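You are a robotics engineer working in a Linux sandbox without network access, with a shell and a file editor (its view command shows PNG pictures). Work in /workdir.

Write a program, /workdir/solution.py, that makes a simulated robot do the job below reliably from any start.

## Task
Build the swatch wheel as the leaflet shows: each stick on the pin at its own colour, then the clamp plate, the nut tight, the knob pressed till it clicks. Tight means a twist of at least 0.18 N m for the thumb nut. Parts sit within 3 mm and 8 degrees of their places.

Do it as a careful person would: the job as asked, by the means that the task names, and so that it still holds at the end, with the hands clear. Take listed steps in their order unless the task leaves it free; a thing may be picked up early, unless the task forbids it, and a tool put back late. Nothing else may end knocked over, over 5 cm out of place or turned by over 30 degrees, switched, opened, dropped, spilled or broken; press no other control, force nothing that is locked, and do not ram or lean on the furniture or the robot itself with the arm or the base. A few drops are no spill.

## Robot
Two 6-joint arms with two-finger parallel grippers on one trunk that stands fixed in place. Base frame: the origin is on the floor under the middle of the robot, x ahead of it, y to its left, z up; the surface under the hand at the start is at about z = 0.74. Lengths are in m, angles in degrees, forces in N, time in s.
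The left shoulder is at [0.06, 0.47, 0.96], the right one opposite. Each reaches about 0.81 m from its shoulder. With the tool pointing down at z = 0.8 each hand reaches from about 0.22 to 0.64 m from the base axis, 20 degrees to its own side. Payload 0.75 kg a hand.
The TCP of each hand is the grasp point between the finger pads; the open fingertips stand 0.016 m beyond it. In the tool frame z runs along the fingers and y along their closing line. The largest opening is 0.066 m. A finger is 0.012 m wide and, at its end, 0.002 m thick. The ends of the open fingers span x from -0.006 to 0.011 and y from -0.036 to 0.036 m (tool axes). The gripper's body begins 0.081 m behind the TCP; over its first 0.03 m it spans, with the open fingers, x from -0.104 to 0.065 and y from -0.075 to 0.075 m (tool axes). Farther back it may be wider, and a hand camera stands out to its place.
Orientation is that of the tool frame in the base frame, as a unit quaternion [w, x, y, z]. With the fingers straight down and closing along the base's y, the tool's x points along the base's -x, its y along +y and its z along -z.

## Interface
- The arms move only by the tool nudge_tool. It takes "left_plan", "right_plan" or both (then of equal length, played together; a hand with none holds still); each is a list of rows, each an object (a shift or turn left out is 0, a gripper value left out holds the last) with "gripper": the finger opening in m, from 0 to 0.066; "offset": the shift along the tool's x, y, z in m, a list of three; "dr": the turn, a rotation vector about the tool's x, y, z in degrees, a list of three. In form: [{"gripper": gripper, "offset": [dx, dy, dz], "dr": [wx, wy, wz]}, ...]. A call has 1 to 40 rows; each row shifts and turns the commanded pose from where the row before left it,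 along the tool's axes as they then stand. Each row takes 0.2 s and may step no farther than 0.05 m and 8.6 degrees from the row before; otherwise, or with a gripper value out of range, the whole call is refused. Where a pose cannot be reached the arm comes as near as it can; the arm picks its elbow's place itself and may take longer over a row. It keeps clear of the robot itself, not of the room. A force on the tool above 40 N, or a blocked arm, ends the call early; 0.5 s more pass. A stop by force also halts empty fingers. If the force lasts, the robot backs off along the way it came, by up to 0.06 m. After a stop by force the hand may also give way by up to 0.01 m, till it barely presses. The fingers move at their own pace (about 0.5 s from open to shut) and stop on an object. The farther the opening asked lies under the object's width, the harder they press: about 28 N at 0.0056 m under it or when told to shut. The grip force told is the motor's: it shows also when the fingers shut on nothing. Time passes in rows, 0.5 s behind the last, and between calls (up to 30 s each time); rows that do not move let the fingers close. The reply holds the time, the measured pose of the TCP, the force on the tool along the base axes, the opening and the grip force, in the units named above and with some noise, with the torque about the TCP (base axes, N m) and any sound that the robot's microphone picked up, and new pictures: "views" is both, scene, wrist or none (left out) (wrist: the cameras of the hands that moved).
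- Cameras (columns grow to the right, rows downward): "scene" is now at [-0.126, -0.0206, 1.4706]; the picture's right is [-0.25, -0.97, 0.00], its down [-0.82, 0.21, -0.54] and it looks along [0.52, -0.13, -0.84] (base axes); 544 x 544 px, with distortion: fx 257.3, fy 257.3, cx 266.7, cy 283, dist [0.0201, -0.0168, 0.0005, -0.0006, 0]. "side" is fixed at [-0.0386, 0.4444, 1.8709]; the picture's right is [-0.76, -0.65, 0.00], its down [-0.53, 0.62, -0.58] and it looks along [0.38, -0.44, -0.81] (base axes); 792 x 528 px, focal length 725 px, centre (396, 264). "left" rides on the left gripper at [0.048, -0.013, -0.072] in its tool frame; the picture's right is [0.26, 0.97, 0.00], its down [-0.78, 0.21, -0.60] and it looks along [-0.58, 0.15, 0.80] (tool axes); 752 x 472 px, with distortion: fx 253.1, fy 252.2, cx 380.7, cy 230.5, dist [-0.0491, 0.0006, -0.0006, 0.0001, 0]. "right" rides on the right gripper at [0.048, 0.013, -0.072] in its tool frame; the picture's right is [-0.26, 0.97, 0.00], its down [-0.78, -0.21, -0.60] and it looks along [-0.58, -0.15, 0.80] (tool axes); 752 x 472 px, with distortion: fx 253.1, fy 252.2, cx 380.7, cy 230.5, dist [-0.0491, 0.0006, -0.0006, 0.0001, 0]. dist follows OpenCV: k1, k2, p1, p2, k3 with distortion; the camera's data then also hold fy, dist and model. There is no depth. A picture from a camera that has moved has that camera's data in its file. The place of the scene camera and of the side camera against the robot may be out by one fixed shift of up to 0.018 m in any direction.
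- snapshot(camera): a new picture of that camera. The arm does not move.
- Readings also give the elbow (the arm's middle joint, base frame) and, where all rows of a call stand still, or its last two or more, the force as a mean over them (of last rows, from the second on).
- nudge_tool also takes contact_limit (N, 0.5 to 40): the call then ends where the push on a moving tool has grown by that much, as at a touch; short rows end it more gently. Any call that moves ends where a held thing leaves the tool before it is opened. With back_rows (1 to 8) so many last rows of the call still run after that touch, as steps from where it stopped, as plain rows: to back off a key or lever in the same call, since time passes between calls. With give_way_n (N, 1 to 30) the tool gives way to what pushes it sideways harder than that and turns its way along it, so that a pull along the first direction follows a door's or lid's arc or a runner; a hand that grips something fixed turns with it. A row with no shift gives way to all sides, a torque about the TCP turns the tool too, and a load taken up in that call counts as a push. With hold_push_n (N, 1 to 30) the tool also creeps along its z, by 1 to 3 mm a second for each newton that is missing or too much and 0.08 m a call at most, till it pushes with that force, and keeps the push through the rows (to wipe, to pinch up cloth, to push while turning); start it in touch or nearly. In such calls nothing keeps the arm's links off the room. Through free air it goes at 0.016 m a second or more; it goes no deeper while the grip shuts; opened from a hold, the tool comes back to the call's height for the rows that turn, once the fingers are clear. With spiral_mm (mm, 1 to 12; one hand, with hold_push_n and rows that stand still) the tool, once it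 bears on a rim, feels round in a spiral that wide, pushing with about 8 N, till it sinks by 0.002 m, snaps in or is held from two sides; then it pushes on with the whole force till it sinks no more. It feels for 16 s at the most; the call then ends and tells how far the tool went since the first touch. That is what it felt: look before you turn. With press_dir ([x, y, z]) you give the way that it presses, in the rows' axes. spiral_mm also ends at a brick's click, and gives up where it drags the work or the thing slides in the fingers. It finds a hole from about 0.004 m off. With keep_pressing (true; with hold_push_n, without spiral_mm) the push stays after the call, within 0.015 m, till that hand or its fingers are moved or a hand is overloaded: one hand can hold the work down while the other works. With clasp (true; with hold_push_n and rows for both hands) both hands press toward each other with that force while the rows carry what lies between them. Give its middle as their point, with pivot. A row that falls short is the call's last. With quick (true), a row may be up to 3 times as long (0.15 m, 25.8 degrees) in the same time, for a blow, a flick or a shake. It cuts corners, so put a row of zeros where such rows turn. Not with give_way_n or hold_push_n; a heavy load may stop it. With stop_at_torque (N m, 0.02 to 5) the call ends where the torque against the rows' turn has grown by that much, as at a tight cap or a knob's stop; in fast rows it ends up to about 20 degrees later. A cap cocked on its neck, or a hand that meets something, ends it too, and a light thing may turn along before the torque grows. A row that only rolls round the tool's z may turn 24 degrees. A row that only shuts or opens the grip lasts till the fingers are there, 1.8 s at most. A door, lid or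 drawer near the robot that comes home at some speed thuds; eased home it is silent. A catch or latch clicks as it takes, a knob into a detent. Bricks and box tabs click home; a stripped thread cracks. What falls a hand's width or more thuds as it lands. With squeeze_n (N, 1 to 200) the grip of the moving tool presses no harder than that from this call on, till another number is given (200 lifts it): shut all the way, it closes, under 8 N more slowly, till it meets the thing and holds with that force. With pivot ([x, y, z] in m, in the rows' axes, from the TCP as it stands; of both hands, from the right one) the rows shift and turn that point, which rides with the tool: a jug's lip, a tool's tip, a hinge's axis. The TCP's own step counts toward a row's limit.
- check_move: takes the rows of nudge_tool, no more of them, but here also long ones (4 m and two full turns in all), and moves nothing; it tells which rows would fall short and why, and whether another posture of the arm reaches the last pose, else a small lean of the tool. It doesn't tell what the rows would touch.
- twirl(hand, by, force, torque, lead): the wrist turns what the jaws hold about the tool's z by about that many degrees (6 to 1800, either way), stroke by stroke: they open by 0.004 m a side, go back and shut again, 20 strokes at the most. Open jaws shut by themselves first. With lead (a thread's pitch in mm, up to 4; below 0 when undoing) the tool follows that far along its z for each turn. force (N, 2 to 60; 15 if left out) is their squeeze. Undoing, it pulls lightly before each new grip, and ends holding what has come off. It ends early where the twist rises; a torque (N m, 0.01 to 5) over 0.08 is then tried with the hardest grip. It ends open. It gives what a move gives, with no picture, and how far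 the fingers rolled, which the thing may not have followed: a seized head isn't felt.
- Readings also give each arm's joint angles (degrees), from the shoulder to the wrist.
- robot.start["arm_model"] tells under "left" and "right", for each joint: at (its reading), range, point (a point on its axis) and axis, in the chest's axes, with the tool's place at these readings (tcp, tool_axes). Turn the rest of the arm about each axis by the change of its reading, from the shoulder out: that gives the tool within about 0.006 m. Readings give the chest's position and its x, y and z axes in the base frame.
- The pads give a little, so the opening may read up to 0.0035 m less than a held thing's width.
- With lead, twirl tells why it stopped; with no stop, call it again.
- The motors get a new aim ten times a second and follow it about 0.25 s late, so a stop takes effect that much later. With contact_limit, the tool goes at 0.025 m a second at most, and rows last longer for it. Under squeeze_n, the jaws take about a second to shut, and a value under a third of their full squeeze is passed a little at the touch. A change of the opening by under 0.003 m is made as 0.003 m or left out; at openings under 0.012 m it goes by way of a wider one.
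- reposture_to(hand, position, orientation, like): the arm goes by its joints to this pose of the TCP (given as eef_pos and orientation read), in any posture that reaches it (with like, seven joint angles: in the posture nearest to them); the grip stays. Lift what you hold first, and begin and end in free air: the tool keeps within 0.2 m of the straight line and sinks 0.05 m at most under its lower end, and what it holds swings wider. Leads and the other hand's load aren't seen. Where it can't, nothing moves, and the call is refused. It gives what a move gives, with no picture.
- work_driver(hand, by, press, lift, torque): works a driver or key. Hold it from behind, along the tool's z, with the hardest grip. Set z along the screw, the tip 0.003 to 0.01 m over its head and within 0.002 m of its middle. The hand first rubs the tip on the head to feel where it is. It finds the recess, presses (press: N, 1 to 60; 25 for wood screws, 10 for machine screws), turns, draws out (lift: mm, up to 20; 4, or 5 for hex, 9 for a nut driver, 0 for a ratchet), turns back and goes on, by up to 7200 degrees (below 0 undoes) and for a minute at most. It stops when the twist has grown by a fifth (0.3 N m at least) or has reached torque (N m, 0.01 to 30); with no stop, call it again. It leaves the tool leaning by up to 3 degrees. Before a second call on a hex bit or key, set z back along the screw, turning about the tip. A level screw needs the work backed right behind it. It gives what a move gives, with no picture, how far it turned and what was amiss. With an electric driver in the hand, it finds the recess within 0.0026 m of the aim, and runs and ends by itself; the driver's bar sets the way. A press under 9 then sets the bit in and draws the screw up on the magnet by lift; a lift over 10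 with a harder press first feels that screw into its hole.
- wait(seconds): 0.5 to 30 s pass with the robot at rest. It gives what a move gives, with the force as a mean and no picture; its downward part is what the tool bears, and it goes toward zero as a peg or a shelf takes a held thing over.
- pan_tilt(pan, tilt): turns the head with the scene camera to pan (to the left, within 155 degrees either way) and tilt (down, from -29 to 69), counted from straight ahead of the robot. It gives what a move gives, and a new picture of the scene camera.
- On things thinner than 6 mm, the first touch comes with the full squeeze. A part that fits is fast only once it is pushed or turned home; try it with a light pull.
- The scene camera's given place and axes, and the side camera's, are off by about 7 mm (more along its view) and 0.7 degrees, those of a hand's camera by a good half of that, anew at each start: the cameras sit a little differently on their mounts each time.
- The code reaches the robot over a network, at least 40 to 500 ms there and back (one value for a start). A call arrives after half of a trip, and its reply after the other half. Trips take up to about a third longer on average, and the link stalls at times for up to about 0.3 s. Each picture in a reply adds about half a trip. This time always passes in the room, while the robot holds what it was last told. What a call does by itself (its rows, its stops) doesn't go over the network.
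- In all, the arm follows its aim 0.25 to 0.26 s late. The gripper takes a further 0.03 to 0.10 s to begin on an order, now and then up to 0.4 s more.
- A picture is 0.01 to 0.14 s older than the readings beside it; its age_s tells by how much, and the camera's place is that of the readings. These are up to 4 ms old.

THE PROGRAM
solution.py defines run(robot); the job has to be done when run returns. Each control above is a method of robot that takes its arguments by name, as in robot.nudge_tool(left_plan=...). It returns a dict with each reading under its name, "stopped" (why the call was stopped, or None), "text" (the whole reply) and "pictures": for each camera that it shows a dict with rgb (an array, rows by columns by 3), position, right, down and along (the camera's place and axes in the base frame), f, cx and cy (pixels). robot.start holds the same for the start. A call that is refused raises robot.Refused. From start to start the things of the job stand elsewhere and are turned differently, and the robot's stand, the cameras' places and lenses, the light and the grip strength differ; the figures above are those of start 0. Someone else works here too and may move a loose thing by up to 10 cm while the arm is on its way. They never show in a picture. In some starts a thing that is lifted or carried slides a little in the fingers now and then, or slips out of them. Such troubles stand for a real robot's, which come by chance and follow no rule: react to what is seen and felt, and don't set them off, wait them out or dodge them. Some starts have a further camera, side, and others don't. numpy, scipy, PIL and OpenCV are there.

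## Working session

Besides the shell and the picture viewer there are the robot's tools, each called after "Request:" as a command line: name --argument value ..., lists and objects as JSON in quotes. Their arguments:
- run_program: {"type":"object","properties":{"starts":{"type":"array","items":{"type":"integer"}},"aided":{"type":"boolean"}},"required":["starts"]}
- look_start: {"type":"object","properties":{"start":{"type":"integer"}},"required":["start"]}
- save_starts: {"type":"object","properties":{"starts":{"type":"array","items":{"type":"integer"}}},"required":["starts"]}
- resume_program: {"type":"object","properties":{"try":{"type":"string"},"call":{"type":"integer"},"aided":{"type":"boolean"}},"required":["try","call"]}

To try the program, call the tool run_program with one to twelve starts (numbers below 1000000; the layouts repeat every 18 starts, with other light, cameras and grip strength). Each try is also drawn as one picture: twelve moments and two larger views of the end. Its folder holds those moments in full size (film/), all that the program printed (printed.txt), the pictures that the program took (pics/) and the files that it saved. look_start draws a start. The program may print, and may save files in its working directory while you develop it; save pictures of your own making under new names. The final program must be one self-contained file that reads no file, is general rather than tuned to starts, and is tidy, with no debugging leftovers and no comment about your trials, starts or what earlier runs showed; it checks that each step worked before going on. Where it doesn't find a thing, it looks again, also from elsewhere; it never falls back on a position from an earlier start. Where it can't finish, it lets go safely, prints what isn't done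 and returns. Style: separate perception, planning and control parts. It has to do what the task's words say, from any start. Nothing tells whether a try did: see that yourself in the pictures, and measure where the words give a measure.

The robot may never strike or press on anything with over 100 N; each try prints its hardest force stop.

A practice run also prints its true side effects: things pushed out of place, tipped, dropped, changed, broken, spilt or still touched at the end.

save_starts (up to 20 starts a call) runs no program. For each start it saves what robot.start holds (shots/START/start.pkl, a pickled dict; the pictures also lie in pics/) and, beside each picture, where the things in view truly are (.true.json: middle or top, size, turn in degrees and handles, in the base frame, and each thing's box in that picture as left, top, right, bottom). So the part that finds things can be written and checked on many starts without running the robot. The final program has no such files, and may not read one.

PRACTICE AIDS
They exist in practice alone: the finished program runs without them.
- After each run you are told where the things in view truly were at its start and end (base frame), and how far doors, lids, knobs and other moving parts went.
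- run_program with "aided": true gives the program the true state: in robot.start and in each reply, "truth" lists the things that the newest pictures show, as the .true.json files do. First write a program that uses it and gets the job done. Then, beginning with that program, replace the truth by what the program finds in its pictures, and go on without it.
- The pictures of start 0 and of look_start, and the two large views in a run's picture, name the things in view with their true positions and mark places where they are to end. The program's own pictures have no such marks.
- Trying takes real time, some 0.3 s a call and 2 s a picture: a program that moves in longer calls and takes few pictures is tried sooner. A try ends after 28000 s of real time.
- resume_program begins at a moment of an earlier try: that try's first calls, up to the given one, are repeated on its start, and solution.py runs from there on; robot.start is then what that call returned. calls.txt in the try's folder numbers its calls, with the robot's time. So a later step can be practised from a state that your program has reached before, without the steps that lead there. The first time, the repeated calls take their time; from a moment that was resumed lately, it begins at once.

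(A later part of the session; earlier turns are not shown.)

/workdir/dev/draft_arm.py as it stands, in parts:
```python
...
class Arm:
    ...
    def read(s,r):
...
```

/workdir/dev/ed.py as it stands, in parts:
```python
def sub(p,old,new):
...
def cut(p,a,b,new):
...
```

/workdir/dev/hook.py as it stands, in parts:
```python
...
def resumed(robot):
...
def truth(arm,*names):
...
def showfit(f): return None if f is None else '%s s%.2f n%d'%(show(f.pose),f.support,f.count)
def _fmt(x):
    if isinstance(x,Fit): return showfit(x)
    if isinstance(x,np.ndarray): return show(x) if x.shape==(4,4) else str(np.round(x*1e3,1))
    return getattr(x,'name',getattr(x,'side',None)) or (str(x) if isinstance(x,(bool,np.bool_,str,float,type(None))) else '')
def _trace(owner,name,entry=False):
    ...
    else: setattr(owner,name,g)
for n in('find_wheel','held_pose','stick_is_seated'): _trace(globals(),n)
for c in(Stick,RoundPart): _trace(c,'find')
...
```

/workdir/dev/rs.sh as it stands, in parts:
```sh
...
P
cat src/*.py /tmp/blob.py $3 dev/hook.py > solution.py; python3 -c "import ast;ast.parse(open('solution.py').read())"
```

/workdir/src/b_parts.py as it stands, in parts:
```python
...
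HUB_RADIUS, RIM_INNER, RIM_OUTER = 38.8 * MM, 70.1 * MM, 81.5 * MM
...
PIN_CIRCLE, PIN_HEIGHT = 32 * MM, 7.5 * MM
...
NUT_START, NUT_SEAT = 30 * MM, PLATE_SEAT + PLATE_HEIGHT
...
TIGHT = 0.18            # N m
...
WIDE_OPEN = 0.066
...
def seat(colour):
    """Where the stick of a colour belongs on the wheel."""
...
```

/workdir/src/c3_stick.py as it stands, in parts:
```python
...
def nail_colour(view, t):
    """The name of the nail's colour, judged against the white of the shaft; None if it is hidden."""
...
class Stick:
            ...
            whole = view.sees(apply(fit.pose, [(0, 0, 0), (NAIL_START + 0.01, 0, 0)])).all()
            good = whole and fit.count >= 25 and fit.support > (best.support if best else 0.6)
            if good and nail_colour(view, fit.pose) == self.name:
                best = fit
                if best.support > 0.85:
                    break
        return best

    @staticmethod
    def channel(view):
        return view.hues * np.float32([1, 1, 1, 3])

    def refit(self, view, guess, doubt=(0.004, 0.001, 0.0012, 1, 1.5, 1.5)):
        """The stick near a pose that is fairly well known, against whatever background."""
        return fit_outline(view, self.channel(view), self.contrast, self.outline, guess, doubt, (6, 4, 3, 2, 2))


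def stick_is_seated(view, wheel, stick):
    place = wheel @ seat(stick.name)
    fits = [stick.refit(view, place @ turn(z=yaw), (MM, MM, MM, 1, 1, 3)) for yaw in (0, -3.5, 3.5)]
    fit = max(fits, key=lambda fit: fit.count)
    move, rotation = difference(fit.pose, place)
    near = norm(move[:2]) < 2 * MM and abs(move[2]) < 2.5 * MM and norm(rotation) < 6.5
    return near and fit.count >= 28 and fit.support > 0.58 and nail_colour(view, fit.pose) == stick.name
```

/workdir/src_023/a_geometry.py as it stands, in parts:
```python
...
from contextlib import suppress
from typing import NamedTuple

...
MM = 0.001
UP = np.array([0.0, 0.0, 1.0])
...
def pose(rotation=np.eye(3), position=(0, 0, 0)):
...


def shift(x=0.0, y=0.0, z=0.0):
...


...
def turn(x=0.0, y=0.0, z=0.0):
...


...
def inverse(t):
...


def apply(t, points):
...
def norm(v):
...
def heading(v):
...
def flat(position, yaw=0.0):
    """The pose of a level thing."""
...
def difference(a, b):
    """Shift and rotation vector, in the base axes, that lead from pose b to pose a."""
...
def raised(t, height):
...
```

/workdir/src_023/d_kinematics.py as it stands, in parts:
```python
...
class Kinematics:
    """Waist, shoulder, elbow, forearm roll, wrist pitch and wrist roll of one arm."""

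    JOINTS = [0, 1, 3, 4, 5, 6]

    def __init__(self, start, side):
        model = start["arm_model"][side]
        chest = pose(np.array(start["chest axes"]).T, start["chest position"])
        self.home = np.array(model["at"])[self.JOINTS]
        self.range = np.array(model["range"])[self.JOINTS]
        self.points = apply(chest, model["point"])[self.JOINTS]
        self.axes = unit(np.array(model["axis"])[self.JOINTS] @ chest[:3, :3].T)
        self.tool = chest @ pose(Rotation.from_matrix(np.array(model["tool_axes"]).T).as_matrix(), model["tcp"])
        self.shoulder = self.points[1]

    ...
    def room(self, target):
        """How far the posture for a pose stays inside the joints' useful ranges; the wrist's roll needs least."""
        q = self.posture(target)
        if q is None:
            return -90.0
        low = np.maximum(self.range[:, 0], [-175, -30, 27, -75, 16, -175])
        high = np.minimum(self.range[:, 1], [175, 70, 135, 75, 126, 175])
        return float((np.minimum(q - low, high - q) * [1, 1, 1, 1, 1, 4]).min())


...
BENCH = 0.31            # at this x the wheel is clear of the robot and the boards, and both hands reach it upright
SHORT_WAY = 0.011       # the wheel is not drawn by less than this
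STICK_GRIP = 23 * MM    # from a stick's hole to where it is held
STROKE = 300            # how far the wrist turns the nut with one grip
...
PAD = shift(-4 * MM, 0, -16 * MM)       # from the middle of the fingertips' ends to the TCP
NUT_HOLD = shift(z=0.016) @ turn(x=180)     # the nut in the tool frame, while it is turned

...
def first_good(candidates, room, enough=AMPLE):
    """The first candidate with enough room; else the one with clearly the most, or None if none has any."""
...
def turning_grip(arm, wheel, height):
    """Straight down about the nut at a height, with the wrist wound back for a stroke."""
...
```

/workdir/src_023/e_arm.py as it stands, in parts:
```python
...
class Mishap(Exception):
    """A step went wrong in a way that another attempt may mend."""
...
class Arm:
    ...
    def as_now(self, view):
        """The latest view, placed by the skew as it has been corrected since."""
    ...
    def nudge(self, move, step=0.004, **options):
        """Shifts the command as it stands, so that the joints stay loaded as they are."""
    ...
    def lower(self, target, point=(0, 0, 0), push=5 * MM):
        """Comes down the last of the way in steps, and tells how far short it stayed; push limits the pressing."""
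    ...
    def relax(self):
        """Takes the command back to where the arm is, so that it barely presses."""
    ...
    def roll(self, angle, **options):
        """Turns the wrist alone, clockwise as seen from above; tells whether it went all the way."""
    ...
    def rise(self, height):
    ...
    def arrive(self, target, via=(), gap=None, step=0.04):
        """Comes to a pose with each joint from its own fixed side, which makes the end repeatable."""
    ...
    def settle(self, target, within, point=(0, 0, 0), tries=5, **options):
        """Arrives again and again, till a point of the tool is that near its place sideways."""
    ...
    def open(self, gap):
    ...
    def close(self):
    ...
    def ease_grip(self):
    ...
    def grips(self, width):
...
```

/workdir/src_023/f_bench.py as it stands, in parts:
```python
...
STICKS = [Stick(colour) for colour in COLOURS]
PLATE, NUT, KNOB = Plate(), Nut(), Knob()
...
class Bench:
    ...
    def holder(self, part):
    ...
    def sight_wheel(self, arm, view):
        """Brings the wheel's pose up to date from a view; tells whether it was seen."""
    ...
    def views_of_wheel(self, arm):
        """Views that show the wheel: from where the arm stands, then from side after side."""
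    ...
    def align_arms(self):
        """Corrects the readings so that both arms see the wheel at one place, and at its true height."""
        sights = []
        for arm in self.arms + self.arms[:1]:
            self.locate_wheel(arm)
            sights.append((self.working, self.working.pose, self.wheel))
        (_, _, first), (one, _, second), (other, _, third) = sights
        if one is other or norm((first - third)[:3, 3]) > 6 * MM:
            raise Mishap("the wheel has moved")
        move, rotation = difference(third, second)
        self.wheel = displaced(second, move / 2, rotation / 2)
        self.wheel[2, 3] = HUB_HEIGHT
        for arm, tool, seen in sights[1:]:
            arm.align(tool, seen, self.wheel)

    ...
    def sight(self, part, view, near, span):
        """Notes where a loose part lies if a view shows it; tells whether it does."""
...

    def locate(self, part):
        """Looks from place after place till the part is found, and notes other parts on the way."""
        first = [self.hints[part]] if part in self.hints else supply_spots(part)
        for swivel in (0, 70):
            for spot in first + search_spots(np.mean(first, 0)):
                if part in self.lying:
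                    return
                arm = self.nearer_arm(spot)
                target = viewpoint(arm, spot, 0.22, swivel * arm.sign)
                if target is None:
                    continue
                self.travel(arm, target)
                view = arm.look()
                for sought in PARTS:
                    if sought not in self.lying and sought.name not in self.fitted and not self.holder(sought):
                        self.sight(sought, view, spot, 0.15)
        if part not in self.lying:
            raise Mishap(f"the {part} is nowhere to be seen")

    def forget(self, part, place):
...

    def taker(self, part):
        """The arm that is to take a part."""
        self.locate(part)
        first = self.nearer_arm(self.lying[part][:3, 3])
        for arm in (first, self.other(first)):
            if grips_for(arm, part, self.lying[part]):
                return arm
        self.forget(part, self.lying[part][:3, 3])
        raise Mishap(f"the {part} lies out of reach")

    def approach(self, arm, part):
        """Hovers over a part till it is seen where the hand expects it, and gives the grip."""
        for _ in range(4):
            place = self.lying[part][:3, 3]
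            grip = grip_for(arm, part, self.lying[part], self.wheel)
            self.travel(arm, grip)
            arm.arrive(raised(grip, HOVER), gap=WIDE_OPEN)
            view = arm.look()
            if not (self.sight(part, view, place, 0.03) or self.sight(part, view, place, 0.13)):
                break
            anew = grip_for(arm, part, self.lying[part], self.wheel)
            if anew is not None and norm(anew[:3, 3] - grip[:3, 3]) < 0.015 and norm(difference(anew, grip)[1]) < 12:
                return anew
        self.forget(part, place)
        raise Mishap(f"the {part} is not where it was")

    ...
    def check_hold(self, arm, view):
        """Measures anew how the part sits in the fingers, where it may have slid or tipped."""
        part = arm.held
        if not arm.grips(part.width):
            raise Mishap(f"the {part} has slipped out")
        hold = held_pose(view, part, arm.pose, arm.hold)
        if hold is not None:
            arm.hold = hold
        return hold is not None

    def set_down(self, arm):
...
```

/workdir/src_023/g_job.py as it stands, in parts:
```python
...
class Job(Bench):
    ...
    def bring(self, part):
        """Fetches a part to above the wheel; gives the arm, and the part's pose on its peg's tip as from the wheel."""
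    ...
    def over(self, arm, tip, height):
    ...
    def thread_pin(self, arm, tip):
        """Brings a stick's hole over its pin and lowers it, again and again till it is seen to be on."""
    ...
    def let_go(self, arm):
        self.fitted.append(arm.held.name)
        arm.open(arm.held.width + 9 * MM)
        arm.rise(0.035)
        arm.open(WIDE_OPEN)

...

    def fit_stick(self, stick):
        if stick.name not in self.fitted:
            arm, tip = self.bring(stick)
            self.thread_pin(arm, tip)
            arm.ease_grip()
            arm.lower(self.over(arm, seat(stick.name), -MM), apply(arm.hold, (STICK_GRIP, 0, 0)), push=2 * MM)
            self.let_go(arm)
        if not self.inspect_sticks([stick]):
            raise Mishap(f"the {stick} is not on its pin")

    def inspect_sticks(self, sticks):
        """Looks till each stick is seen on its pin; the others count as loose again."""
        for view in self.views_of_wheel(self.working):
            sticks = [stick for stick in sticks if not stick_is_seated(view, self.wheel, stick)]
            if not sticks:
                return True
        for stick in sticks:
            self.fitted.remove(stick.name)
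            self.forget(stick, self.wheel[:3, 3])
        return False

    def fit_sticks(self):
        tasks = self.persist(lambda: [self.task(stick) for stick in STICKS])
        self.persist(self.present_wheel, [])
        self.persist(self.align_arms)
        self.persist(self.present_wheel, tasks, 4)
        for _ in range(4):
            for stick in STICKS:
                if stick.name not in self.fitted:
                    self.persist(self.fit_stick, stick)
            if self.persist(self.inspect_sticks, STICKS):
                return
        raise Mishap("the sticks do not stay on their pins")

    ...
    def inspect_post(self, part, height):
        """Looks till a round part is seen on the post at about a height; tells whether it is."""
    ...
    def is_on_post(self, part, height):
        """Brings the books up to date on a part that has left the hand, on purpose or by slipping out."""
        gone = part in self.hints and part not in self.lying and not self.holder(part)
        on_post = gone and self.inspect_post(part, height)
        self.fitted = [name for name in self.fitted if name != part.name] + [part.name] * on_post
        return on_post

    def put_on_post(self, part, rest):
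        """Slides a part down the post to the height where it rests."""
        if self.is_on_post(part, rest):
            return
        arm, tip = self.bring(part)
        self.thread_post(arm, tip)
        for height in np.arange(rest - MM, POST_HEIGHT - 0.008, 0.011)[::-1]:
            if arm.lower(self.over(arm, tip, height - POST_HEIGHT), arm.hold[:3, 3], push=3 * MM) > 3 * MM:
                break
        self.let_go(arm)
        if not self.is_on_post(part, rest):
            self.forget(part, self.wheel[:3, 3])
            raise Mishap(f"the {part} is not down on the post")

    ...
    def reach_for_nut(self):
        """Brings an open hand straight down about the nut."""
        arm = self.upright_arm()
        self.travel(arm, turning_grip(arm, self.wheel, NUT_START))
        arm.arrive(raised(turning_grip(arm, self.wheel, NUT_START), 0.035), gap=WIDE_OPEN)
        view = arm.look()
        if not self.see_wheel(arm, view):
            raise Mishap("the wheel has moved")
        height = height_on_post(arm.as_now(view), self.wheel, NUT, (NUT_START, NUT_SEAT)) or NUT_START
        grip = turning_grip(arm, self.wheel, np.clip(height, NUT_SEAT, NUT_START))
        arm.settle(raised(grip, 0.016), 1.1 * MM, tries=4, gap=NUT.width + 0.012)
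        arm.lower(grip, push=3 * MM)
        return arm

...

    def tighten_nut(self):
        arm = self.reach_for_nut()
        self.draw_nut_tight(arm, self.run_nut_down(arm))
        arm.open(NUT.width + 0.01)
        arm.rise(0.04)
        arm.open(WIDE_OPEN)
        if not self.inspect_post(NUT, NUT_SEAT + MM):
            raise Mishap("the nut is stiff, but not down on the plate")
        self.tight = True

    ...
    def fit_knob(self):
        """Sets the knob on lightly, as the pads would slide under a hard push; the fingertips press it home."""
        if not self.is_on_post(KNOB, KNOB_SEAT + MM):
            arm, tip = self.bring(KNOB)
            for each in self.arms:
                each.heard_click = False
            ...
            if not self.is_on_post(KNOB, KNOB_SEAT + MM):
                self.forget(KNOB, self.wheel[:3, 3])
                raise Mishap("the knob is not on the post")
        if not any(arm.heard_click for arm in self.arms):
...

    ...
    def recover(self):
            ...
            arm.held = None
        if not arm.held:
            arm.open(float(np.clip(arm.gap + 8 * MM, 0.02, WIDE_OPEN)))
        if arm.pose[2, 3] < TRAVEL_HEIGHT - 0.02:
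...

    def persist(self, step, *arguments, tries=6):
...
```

```bash
cd /workdir && python3 - <<'P'
exec(open('dev/ed.py').read())
# ---- perched sticks
p='src/c3_stick.py'
cut(p,'def stick_is_seated',None,'''SURE = 5.0      # a lead in merit that settles which of two poses is the true one


def stick_at_seat(view, wheel, stick):
    """A stick's pose at its own pin, and the lead that lying down on it has over perching on its tip; or None."""
    def best_fit(t, play):
        doubt = (play, play, MM / 2, 1, 0.5, 3)
        return max((stick.refit(view, t @ turn(z=yaw), doubt) for yaw in (0, -3.5, 3.5)), key=lambda fit: fit.merit)

    place, rim = wheel @ seat(stick.name), shift(RIM_OUTER - PIN_CIRCLE)
    perch = place @ rim @ turn(y=np.degrees(np.arcsin(PIN_HEIGHT / rim[0, 3]))) @ inverse(rim)
    level, perched = best_fit(place, MM), best_fit(perch, 2 * MM)
    lead, fit = level.merit - perched.merit, max(level, perched, key=lambda fit: fit.merit)
    if fit.count < 28 or fit.merit < 12 or nail_colour(view, fit.pose) != stick.name:
        return None
    move, rotation = difference(level.pose, place)
    near = norm(move[:2]) < 2 * MM and norm(rotation) < 6.5
    return (level if lead > SURE else perched).pose, lead if near else min(lead, 0.0)
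''')
p='src/f_bench.py'
sub(p,'''    def locate(self, part):''','''    def sight_at_seat(self, arm, part, view):
        """The same for a stick that was left at its pin, where it does not stand out from the wheel."""
        there = isinstance(part, Stick) and norm((self.lying[part] - self.wheel @ seat(part.name))[:3, 3]) < 0.02
        seen = there and self.sight_wheel(arm, view) and stick_at_seat(arm.as_now(view), self.wheel, part)
        if seen:
            self.lying[part] = seen[0]
        return bool(seen)

    def locate(self, part):''')
sub(p,'''            if not (self.sight(part, view, place, 0.03) or self.sight(part, view, place, 0.13)):
''','''            seen = self.sight_at_seat(arm, part, view)
            if not (seen or self.sight(part, view, place, 0.03) or self.sight(part, view, place, 0.13)):
''')
sub(p,'''    def taker(self, part):''','''    def may_be_on_wheel(self, part):
        """Whether a part has left the hand about the wheel, on purpose or by slipping out."""
        gone = part in self.hints and part not in self.lying and not self.holder(part)
        return gone and norm((self.hints[part] - self.wheel[:3, 3])[:2]) < 0.15

    def note_fitted(self, part, fitted):
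        self.fitted = [name for name in self.fitted if name != part.name] + [part.name] * fitted
        self.forget(part, self.wheel[:3, 3])

    def taker(self, part):''')
sub(p,'''        if hold is not None:
            arm.hold = hold
        return hold is not None
''','''        if hold is not None:
            arm.hold = hold
''')
p='src/g_job.py'
sub(p,'''            raise Mishap("the wheel has moved")
        return (arm.pose @ arm.hold''','''            raise Mishap("the wheel has moved")
        if arm.room(self.over(arm, tip, 0)) < -2:
            raise Mishap(f"the {arm.held} has tipped in the fingers")
        return (arm.pose @ arm.hold''')
sub(p,"        self.fitted.append(arm.held.name)\n","        self.note_fitted(arm.held, True)\n")
cut(p,'    def fit_stick(self, stick):','    def fit_sticks','''    def fit_stick(self, stick):
        if self.may_be_on_wheel(stick) and self.inspect_sticks([stick]):
            return
        arm, tip = self.bring(stick)
        self.thread_pin(arm, tip)
        arm.ease_grip()
        arm.lower(self.over(arm, seat(stick.name), -MM), apply(arm.hold, (STICK_GRIP, 0, 0)), push=2 * MM)
        self.let_go(arm)
        if not self.inspect_sticks([stick]):
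            raise Mishap(f"the {stick} is not on its pin")

    def inspect_sticks(self, sticks):
        """Looks till it is clear of each stick whether it is down on its pin; the others count as loose again."""
        leads, poses = dict.fromkeys(sticks, 0.0), {}
        for view in self.views_of_wheel(self.working):
            for stick in sticks:
                if abs(leads[stick]) < SURE and (seen := stick_at_seat(view, self.wheel, stick)):
                    poses[stick], leads[stick] = seen[0], leads[stick] + seen[1]
            if min(map(abs, leads.values())) >= SURE:
                break
        for stick, lead in leads.items():
            self.note_fitted(stick, bool(lead > 0))
            if lead <= 0 and stick in poses:
                self.lying[stick] = poses[stick]
        return min(leads.values()) > 0

''')
cut(p,'        gone = part in self.hints and part not in self.lying','    def put_on_post','''        if self.may_be_on_wheel(part):
            self.note_fitted(part, self.inspect_post(part, height))
        return part.name in self.fitted

''')
sub(p,'''        if not self.is_on_post(part, rest):
            self.forget(part, self.wheel[:3, 3])
''','''        if not self.is_on_post(part, rest):
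''')
sub(p,'''                self.forget(KNOB, self.wheel[:3, 3])
''','')
# ---- the nut
sub(p,'np.clip(height, NUT_SEAT, NUT_START))','np.clip(height, NUT_SEAT - 4 * MM, NUT_START))')
sub(p,'arm.settle(raised(grip, 0.016), 1.1 * MM','arm.settle(raised(grip, 0.021), 1.1 * MM')
cut(p,'    @staticmethod\n    def grip_nut','    def tighten_nut','''    @staticmethod
    def turn_nut(arm, angle, **options):
        went = arm.roll(angle, **options)
        if not arm.grips(NUT.width):
            raise Mishap("the fingers have lost the nut")
        return went

    @staticmethod
    def grip_nut(arm):
        """Winds the open hand back and takes a fresh grip; gives the twist that the wrist's own friction shows."""
        if arm.squeeze > 5:
            arm.open(NUT.width + 0.01)
        if arm.q[5] > 10 - STROKE / 2:
            arm.roll(-STROKE / 2 - arm.q[5])
        friction = np.clip(abs(arm.twist), 0.05, 0.09)
        arm.close()
        if not arm.grips(NUT.width):
            raise Mishap("the fingers have missed the nut")
        return friction

    def run_nut_down(self, arm):
        """Turns the nut briskly, stroke by stroke, till it meets the plate."""
        friction = self.grip_nut(arm)
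        for _ in range(20):
            if self.turn_nut(arm, STROKE / 2 - arm.q[5], stop_at_torque=0.1):
                friction = self.grip_nut(arm)
                continue
            for _ in range(2):
                self.turn_nut(arm, 4)
                if arm.twist > friction + TIGHT / 2:
                    return friction
        raise Mishap("the nut does not come down")

    def draw_nut_tight(self, arm, friction):
        """Turns on by small steps till the twist is well over the one asked for; bears down to keep the wheel still."""
        for margin in (1.5, 1.4, 1.3):
            twists, tight, borne, lowest = [0.0], False, 0.0, arm.pose[2, 3] - 3 * MM
            while not tight and len(twists) < 20 and arm.q[5] < STROKE / 2 + 15:
                while arm.push < 5 and borne < 0.024 and arm.pose[2, 3] > lowest:
                    arm.nudge(-UP * 3 * MM)
                    borne += 3 * MM
                self.turn_nut(arm, 4)
                twists.append(arm.twist - friction)
                tight = sum(twists[-3:]) / 3 > margin * TIGHT or min(twists[-2:]) > 1.7 * TIGHT
            arm.relax()
            if tight:
                return
            friction = self.grip_nut(arm)
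        raise Mishap("the nut does not get tight")

''')
sub(p,'''        arm.rise(0.04)
        arm.open(WIDE_OPEN)
        if not self.inspect_post(NUT''','''        arm.rise(0.045)
        arm.open(WIDE_OPEN)
        if not self.inspect_post(NUT''')
sub(p,'arm.arrive(raised(turning_grip(arm, self.wheel, NUT_START), 0.035), gap=WIDE_OPEN)','arm.arrive(raised(turning_grip(arm, self.wheel, NUT_START), 0.04), gap=WIDE_OPEN)')
sub(p,'''        if not arm.held:
            arm.open(float''','''        if not arm.held and arm.gap > 2 * MM:
            arm.open(float''')
p='src/d_kinematics.py'
sub(p,'NUT_HOLD = shift(z=0.016)','NUT_HOLD = shift(z=0.011)')
sub(p,'''        """How far the posture for a pose stays inside the joints' useful ranges; the wrist's roll needs least."""
''','''        """How far the posture for a pose stays inside the joints' useful ranges; the wrist's roll needs least.

        Two millimetres between the gripper and the robot's own body count as a degree.
        """
''')
sub(p,'''        return float((np.minimum(q - low, high - q) * [1, 1, 1, 1, 1, 4]).min())
''','''        clearance = norm(np.maximum(apply(target, self.GRIPPER_MIDDLE)[::2] - self.BODY_EDGE, 0)) - self.GRIPPER_RADIUS
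        return float(min((np.minimum(q - low, high - q) * [1, 1, 1, 1, 1, 4]).min(), clearance / (2 * MM)))
''')
sub(p,'''    JOINTS = [0, 1, 3, 4, 5, 6]
''','''    JOINTS = [0, 1, 3, 4, 5, 6]
    GRIPPER_MIDDLE, GRIPPER_RADIUS = (0.014, 0, -0.115), 0.092
    BODY_EDGE = (0.151, 0.881)      # x and z of the body's upper front edge
''')
sub('dev/hook.py',"'stick_is_seated'","'stick_at_seat'")
sub('dev/hook.py',"    if isinstance(x,Fit): return showfit(x)\n","    if isinstance(x,Fit): return showfit(x)\n    if isinstance(x,tuple): return ' '.join(_fmt(y) for y in x)\n")
P
sed -n '/^def bench_place/,$p' src/d_kinematics.py; cat dev/x18.py; grep -n "fitted" src/f_bench.py src/g_job.py
```

```text
def bench_place(tasks, wheel):
    """A pose for the wheel, other than the one it has, that suits the tasks; None if there is none."""
    ways = sorted(((y, yaw) for y in (0, 12, -12, 28, -28, 55, -55) for yaw in (0, 8, -8, 16, -16, 24, -24)),
                  key=lambda way: abs(way[0]) + abs(way[1]))
    places = [flat([BENCH, y * MM, wheel[2, 3]], heading(wheel[:3, 0]) + yaw) for y, yaw in ways]
    places = [place for place, (_, yaw) in zip(places, ways) if yaw or norm((place - wheel)[:2, 3]) > SHORT_WAY]
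    return first_good(places, lambda place: room_for(tasks, place))
exec(open('/workdir/dev/lib.py').read())
class A:
    def __init__(s,S,side): s.kin=Kinematics(S,side); s.sign=1 if side=='left' else -1; s.side=side
    def room(s,t): return s.kin.room(t)
for i in map(int,sys.argv[1:]):
    S=shot(i); arms=[A(S,s) for s in('left','right')]; rng=np.random.default_rng(i)
    d=json.load(open('/workdir/shots/%d/pics/000_scene.true.json'%i)); d=d if isinstance(d,list) else d.get('things')
    yaw=rng.uniform(0,360); wheel=flat([BENCH,0.02,HUB_HEIGHT],yaw); tasks=[]; t0=time.time()
    for c,t in zip(rng.permutation(list(COLOURS)),[t for t in d if t['name']=='swatch stick']):
        st=flat(np.r_[t['centre'][:2],RAILS],t['yaw'])@shift(-0.037); p=Stick(str(c))
        arm=min(arms,key=lambda a:norm(st[:3,3]-a.kin.shoulder)); tasks.append((arm,p,[expected_hold(p,g,st) for g in grips_for(arm,p,st)],st))
    t1=time.time(); place=bench_place([t[:3] for t in tasks],wheel); t2=time.time()
    lean=lambda h: round(np.degrees(np.arcsin(h[2,0])))
    print(i,'%.1f %.1f s'%(t1-t0,t2-t1),place is not None and (round(place[1,3]*1e3),round(wrap(heading(place[:3,0])-yaw)),round(room_for([t[:3] for t in tasks],place),1)),'plain %.1f'%room_for([t[:3] for t in tasks],flat([BENCH,0,HUB_HEIGHT],yaw)),[len(t[2]) for t in tasks],place is not None and [lean(expected_hold(p,grip_for(a,p,st,place),st)) for a,p,h,st in tasks])
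src/f_bench.py:21:        self.fitted = []        # the names of the parts on the wheel
src/f_bench.py:63:        fit = find_wheel(view, self.wheel, self.fitted, arm.skew_doubt, self.wheel_known)
src/f_bench.py:124:            grip, width = wheel_grip(arm, self.wheel, goal, self.fitted)
src/f_bench.py:141:                arm.move(*route, step=0.004 if self.fitted else 0.013)
src/f_bench.py:156:            clear = self.fitted or -0.012 < self.wheel[0, 3] - BENCH < 0.04
src/f_bench.py:174:        seats = [self.wheel @ seat(name) for name in self.fitted if name in COLOURS and isinstance(part, Stick)]
src/f_bench.py:211:                    if sought not in self.lying and sought.name not in self.fitted and not self.holder(sought):
src/f_bench.py:225:    def note_fitted(self, part, fitted):
src/f_bench.py:226:        self.fitted = [name for name in self.fitted if name != part.name] + [part.name] * fitted
src/g_job.py:92:        self.note_fitted(arm.held, True)
src/g_job.py:120:            self.note_fitted(stick, bool(lead > 0))
src/g_job.py:132:                if stick.name not in self.fitted:
src/g_job.py:148:            self.note_fitted(part, self.inspect_post(part, height))
src/g_job.py:149:        return part.name in self.fitted
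src/g_job.py:322:        missing = [f"the {part} is not fitted" for part in PARTS if part.name not in self.fitted]
```

```bash
cd /workdir && export OMP_NUM_THREADS=1; (python3 dev/x18.py 0 1 2 3 4 5 6 7 8 > /tmp/a.txt & python3 dev/x18.py 9 10 11 12 13 14 15 16 17 > /tmp/b.txt; wait); cat /tmp/a.txt /tmp/b.txt
```

```text
0 1.2 0.0 s (0, 0, 7.0) plain 7.0 [11, 12, 12, 10, 10, 12, 12, 8, 10, 12] [0, 0, 0, 0, 0, 0, 0, -3, 0, 0]
1 0.8 0.1 s (0, 0, 7.0) plain 7.0 [12, 12, 12, 12, 11, 12, 12, 12, 12, 12] [0, 0, 0, 0, 0, 0, 0, -3, 0, 0]
2 0.8 0.1 s (0, 0, 7.0) plain 7.0 [12, 12, 10, 12, 12, 12, 12, 12, 12, 12] [0, 0, 0, 0, 3, 0, 0, 0, 0, 3]
3 0.7 0.1 s (0, 0, 7.0) plain 7.0 [12, 12, 12, 12, 12, 12, 12, 12, 12, 12] [0, 0, 0, 3, 0, 0, -12, 0, 3, 0]
4 0.8 0.1 s (0, 0, 7.0) plain 7.0 [12, 12, 12, 12, 12, 12, 12, 12, 12, 12] [0, 0, 0, 0, 0, 0, 0, 0, 0, 0]
5 0.9 0.1 s (0, 0, 7.0) plain 7.0 [12, 12, 12, 12, 12, 12, 12, 12, 12, 12] [0, 0, 0, 0, 0, 0, 3, 3, 0, 0]
6 0.8 0.1 s (0, 0, 7.0) plain 7.0 [12, 12, 12, 12, 10, 12, 12, 11, 11, 12] [3, 0, 0, 0, 0, 0, 0, 0, 0, 3]
7 0.9 0.1 s (0, 8, 7.0) plain -1.0 [12, 12, 12, 12, 10, 12, 12, 11, 11, 12] [0, 0, 0, 0, 0, 0, 0, 0, 0, 0]
8 0.7 0.1 s (0, 8, 7.0) plain -1.0 [12, 12, 12, 12, 12, 12, 12, 12, 12, 12] [0, 0, 0, 0, 0, 0, 0, 0, 0, 0]
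9 0.8 0.1 s (0, 0, 7.0) plain 7.0 [11, 12, 12, 12, 10, 12, 12, 11, 10, 12] [3, 0, 0, 0, 0, 0, 0, 0, 0, 3]
10 0.8 0.1 s (0, 0, 7.0) plain 7.0 [12, 11, 12, 12, 12, 10, 12, 12, 12, 12] [-3, 3, 0, 0, 0, 0, 0, 0, 0, 0]
11 1.1 0.1 s (0, 0, 7.0) plain 7.0 [11, 12, 12, 11, 10, 12, 12, 9, 10, 12] [0, 0, 0, 0, 0, 0, 0, 0, 0, 0]
12 0.8 0.1 s (0, 0, 7.0) plain 7.0 [12, 12, 12, 12, 12, 12, 12, 12, 12, 12] [0, 0, 0, 0, 0, 0, 0, 3, 0, 0]
13 0.8 0.2 s (0, 8, 7.0) plain 2.3 [12, 12, 12, 12, 10, 12, 12, 12, 11, 12] [0, 3, 0, 0, 0, 0, -6, 0, 0, 0]
14 0.9 0.1 s (0, 0, 7.0) plain 7.0 [12, 11, 9, 12, 12, 10, 12, 12, 12, 12] [0, 0, 0, 0, 3, 0, 0, 3, 0, 0]
15 0.7 0.1 s (0, 0, 7.0) plain 7.0 [12, 12, 12, 12, 12, 12, 12, 12, 12, 12] [3, 0, 0, 0, 0, 0, 0, 0, 0, 3]
16 0.8 0.1 s (0, 0, 7.0) plain 7.0 [12, 12, 12, 12, 11, 12, 12, 12, 12, 12] [0, 0, 3, 0, 0, 0, 0, 3, 0, 0]
17 0.8 0.1 s (0, 0, 7.0) plain 7.0 [12, 12, 12, 12, 11, 12, 12, 12, 12, 12] [0, 0, 0, 0, 0, 3, 0, 0, 0, 0]
```

```bash
cd /workdir && python3 - <<'P'
exec(open('dev/ed.py').read())
cut('src/d_kinematics.py','    ways = sorted(((y, yaw)','    return first_good(places','''    ways = sorted(product((0, 20), (0, 12, -12, 28, -28, 55, -55), (0, 8, -8, 16, -16, 24, -24)),
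                  key=lambda way: np.abs(way).sum())
    places = [flat([BENCH + x * MM, y * MM, wheel[2, 3]], heading(wheel[:3, 0]) + yaw) for x, y, yaw in ways]
    places = [place for place, (_, _, yaw) in zip(places, ways) if yaw or norm((place - wheel)[:2, 3]) > SHORT_WAY]
''')
sub('src/a_geometry.py','from typing','from itertools import product\nfrom typing')
P
cat > /tmp/exp.py <<'P'
def run(robot):
    j=resumed(robot); teal=STICKS[4]; j.note_fitted(teal,True)
    j.persist(j.fit_stick,teal,tries=4)
    truth(j.working,'swatch stick','wheel base')
P
dev/rs.sh 023_start28 229 /tmp/exp.py; sed -n 228,231p runs/023_start28/calls.txt; grep -n "^# tighten_nut" -B3 runs/023_start39/printed.txt | head -5
```

```text
228 407.2 s nudge_tool
229 408.6 s nudge_tool
230 409.0 s snapshot
231 411.2 s nudge_tool
782-  [512] picture
783-    find_wheel True -> [316.5  -0.7 781.6] tilt(-0.0 0.0) yaw -57.6 s0.92 n147
784-    height_on_post thumb nut -> 0.029773671626263543
785:# tighten_nut
--
```

Request:
resume_program --try "023_start28" --call 229 --aided true

```text
start 28: the program ran to its end; ended at 449 s after 26 calls; force stops 0; side effects: none; picture: runs/025_start28/film.png
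truly, at the start (base frame, m): swatch wheel base middle [0.573, 0.079, 0.784], turned -142.0 degrees; swatch stick middle [0.495, -0.21, 0.759], turned -180.0 degrees; swatch stick middle [0.516, 0.36, 0.759], turned 175.0 degrees; swatch stick middle [0.495, -0.14, 0.759], turned -180.0 degrees; swatch stick middle [0.509, 0.291, 0.759], turned 175.0 degrees; swatch stick middle [0.495, -0.28, 0.759], turned -180.0 degrees; swatch stick middle [0.519, 0.395, 0.759], turned 175.0 degrees; swatch stick middle [0.495, -0.175, 0.759], turned -180.0 degrees; swatch stick middle [0.506, 0.256, 0.759], turned 175.0 degrees; swatch stick middle [0.495, -0.245, 0.759], turned -180.0 degrees; swatch stick middle [0.512, 0.326, 0.759], turned 175.0 degrees; clamp plate middle [0.617, 0.316, 0.756], turned -95.0 degrees; thumb nut middle [0.576, -0.181, 0.752], turned 100.0 degrees; gem knob middle [0.567, -0.355, 0.752], turned 96.0 degrees; right swatch board middle [0.545, -0.21, 0.748], turned -90.0 degrees; left swatch board middle [0.562, 0.321, 0.748], turned -95.0 degrees
truly, at the end (base frame, m): swatch wheel base middle [0.307, 0.003, 0.784], turned -130.0 degrees; swatch stick middle [0.361, -0.041, 0.786], turned -40.0 degrees; swatch stick middle [0.324, -0.065, 0.786], turned -76.0 degrees; swatch stick middle [0.281, -0.061, 0.786], turned -112.0 degrees; swatch stick middle [0.248, -0.035, 0.786], turned -148.0 degrees; swatch stick middle [0.238, 0.008, 0.786], turned 176.0 degrees; swatch stick middle [0.519, 0.395, 0.759], turned 175.0 degrees; swatch stick middle [0.496, -0.175, 0.759], turned 180.0 degrees; swatch stick middle [0.506, 0.256, 0.759], turned 175.0 degrees; swatch stick middle [0.496, -0.245, 0.759], turned 180.0 degrees; swatch stick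 middle [0.512, 0.326, 0.759], turned 175.0 degrees; clamp plate middle [0.617, 0.316, 0.756], turned -95.0 degrees; thumb nut middle [0.576, -0.181, 0.752], turned 100.0 degrees; gem knob middle [0.567, -0.355, 0.752], turned 96.0 degrees; right swatch board middle [0.545, -0.21, 0.748], turned -90.0 degrees
0.01
# inspect_sticks
  [254] picture
    find_wheel True -> [310.2   1.5 784.4] tilt(-0.0 0.1) yaw -40.9 s0.83 n129
    stick_at_seat teal -> [277.7   4.7 784.6] tilt(0.3 -0.1) yaw 173.5 9.062650829419994
  [255] picture
      TRUE swatch wheel base [0.307, 0.003, 0.784] yaw -130.0 tilt 0 [0.74, 0.829]
      TRUE swatch stick [0.361, -0.041, 0.786] yaw -40.0 tilt 0 [0.783, 0.789]
      TRUE swatch stick [0.324, -0.065, 0.786] yaw -76.0 tilt 0 [0.783, 0.789]
      TRUE swatch stick [0.281, -0.061, 0.786] yaw -112.0 tilt 0 [0.783, 0.789]
      TRUE swatch stick [0.248, -0.035, 0.786] yaw -148.0 tilt 0 [0.783, 0.789]
      TRUE swatch stick [0.238, 0.008, 0.786] yaw 176.0 tilt 0 [0.783, 0.789]
      TRUE swatch stick [0.519, 0.395, 0.759] yaw 175.0 tilt 0 [0.756, 0.762]
      TRUE swatch stick [0.496, -0.175, 0.759] yaw 180.0 tilt 0 [0.756, 0.762]
      TRUE swatch stick [0.506, 0.256, 0.759] yaw 175.0 tilt 0 [0.756, 0.762]
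      TRUE swatch stick [0.496, -0.245, 0.759] yaw 180.0 tilt 0 [0.756, 0.762]
      TRUE swatch stick [0.512, 0.326, 0.759] yaw 175.0 tilt 0 [0.756, 0.762]
cpu 5
```

```bash
cd /workdir && ls && wc -l src/*.py && cat dev/mk.sh && ls runs | tail -20
```

```text
dev
pics
runs
shots
solution.py
src
src_020
src_021
src_023
start0
v
  100 src/a_geometry.py
   51 src/b_parts.py
  238 src/c1_view.py
  120 src/c2_wheel.py
  111 src/c3_stick.py
  199 src/c4_round.py
  291 src/d_kinematics.py
  302 src/e_arm.py
  293 src/f_bench.py
  333 src/g_job.py
 2038 total
#!/bin/bash
# mk.sh [experiment]: development build with hooks
cd /workdir; cat src/[a-e]*.py $(ls src/[f-z]*.py 2>/dev/null) $1 dev/hook.py > solution.py; python3 -c "import ast;ast.parse(open('solution.py').read())"
021_start15
021_start3
021_start4
021_start6
021_start9
022_start10
023_start19
023_start20
023_start23
023_start25
023_start26
023_start28
023_start33
023_start34
023_start35
023_start36
023_start39
023_start40
024_start10
025_start28
```

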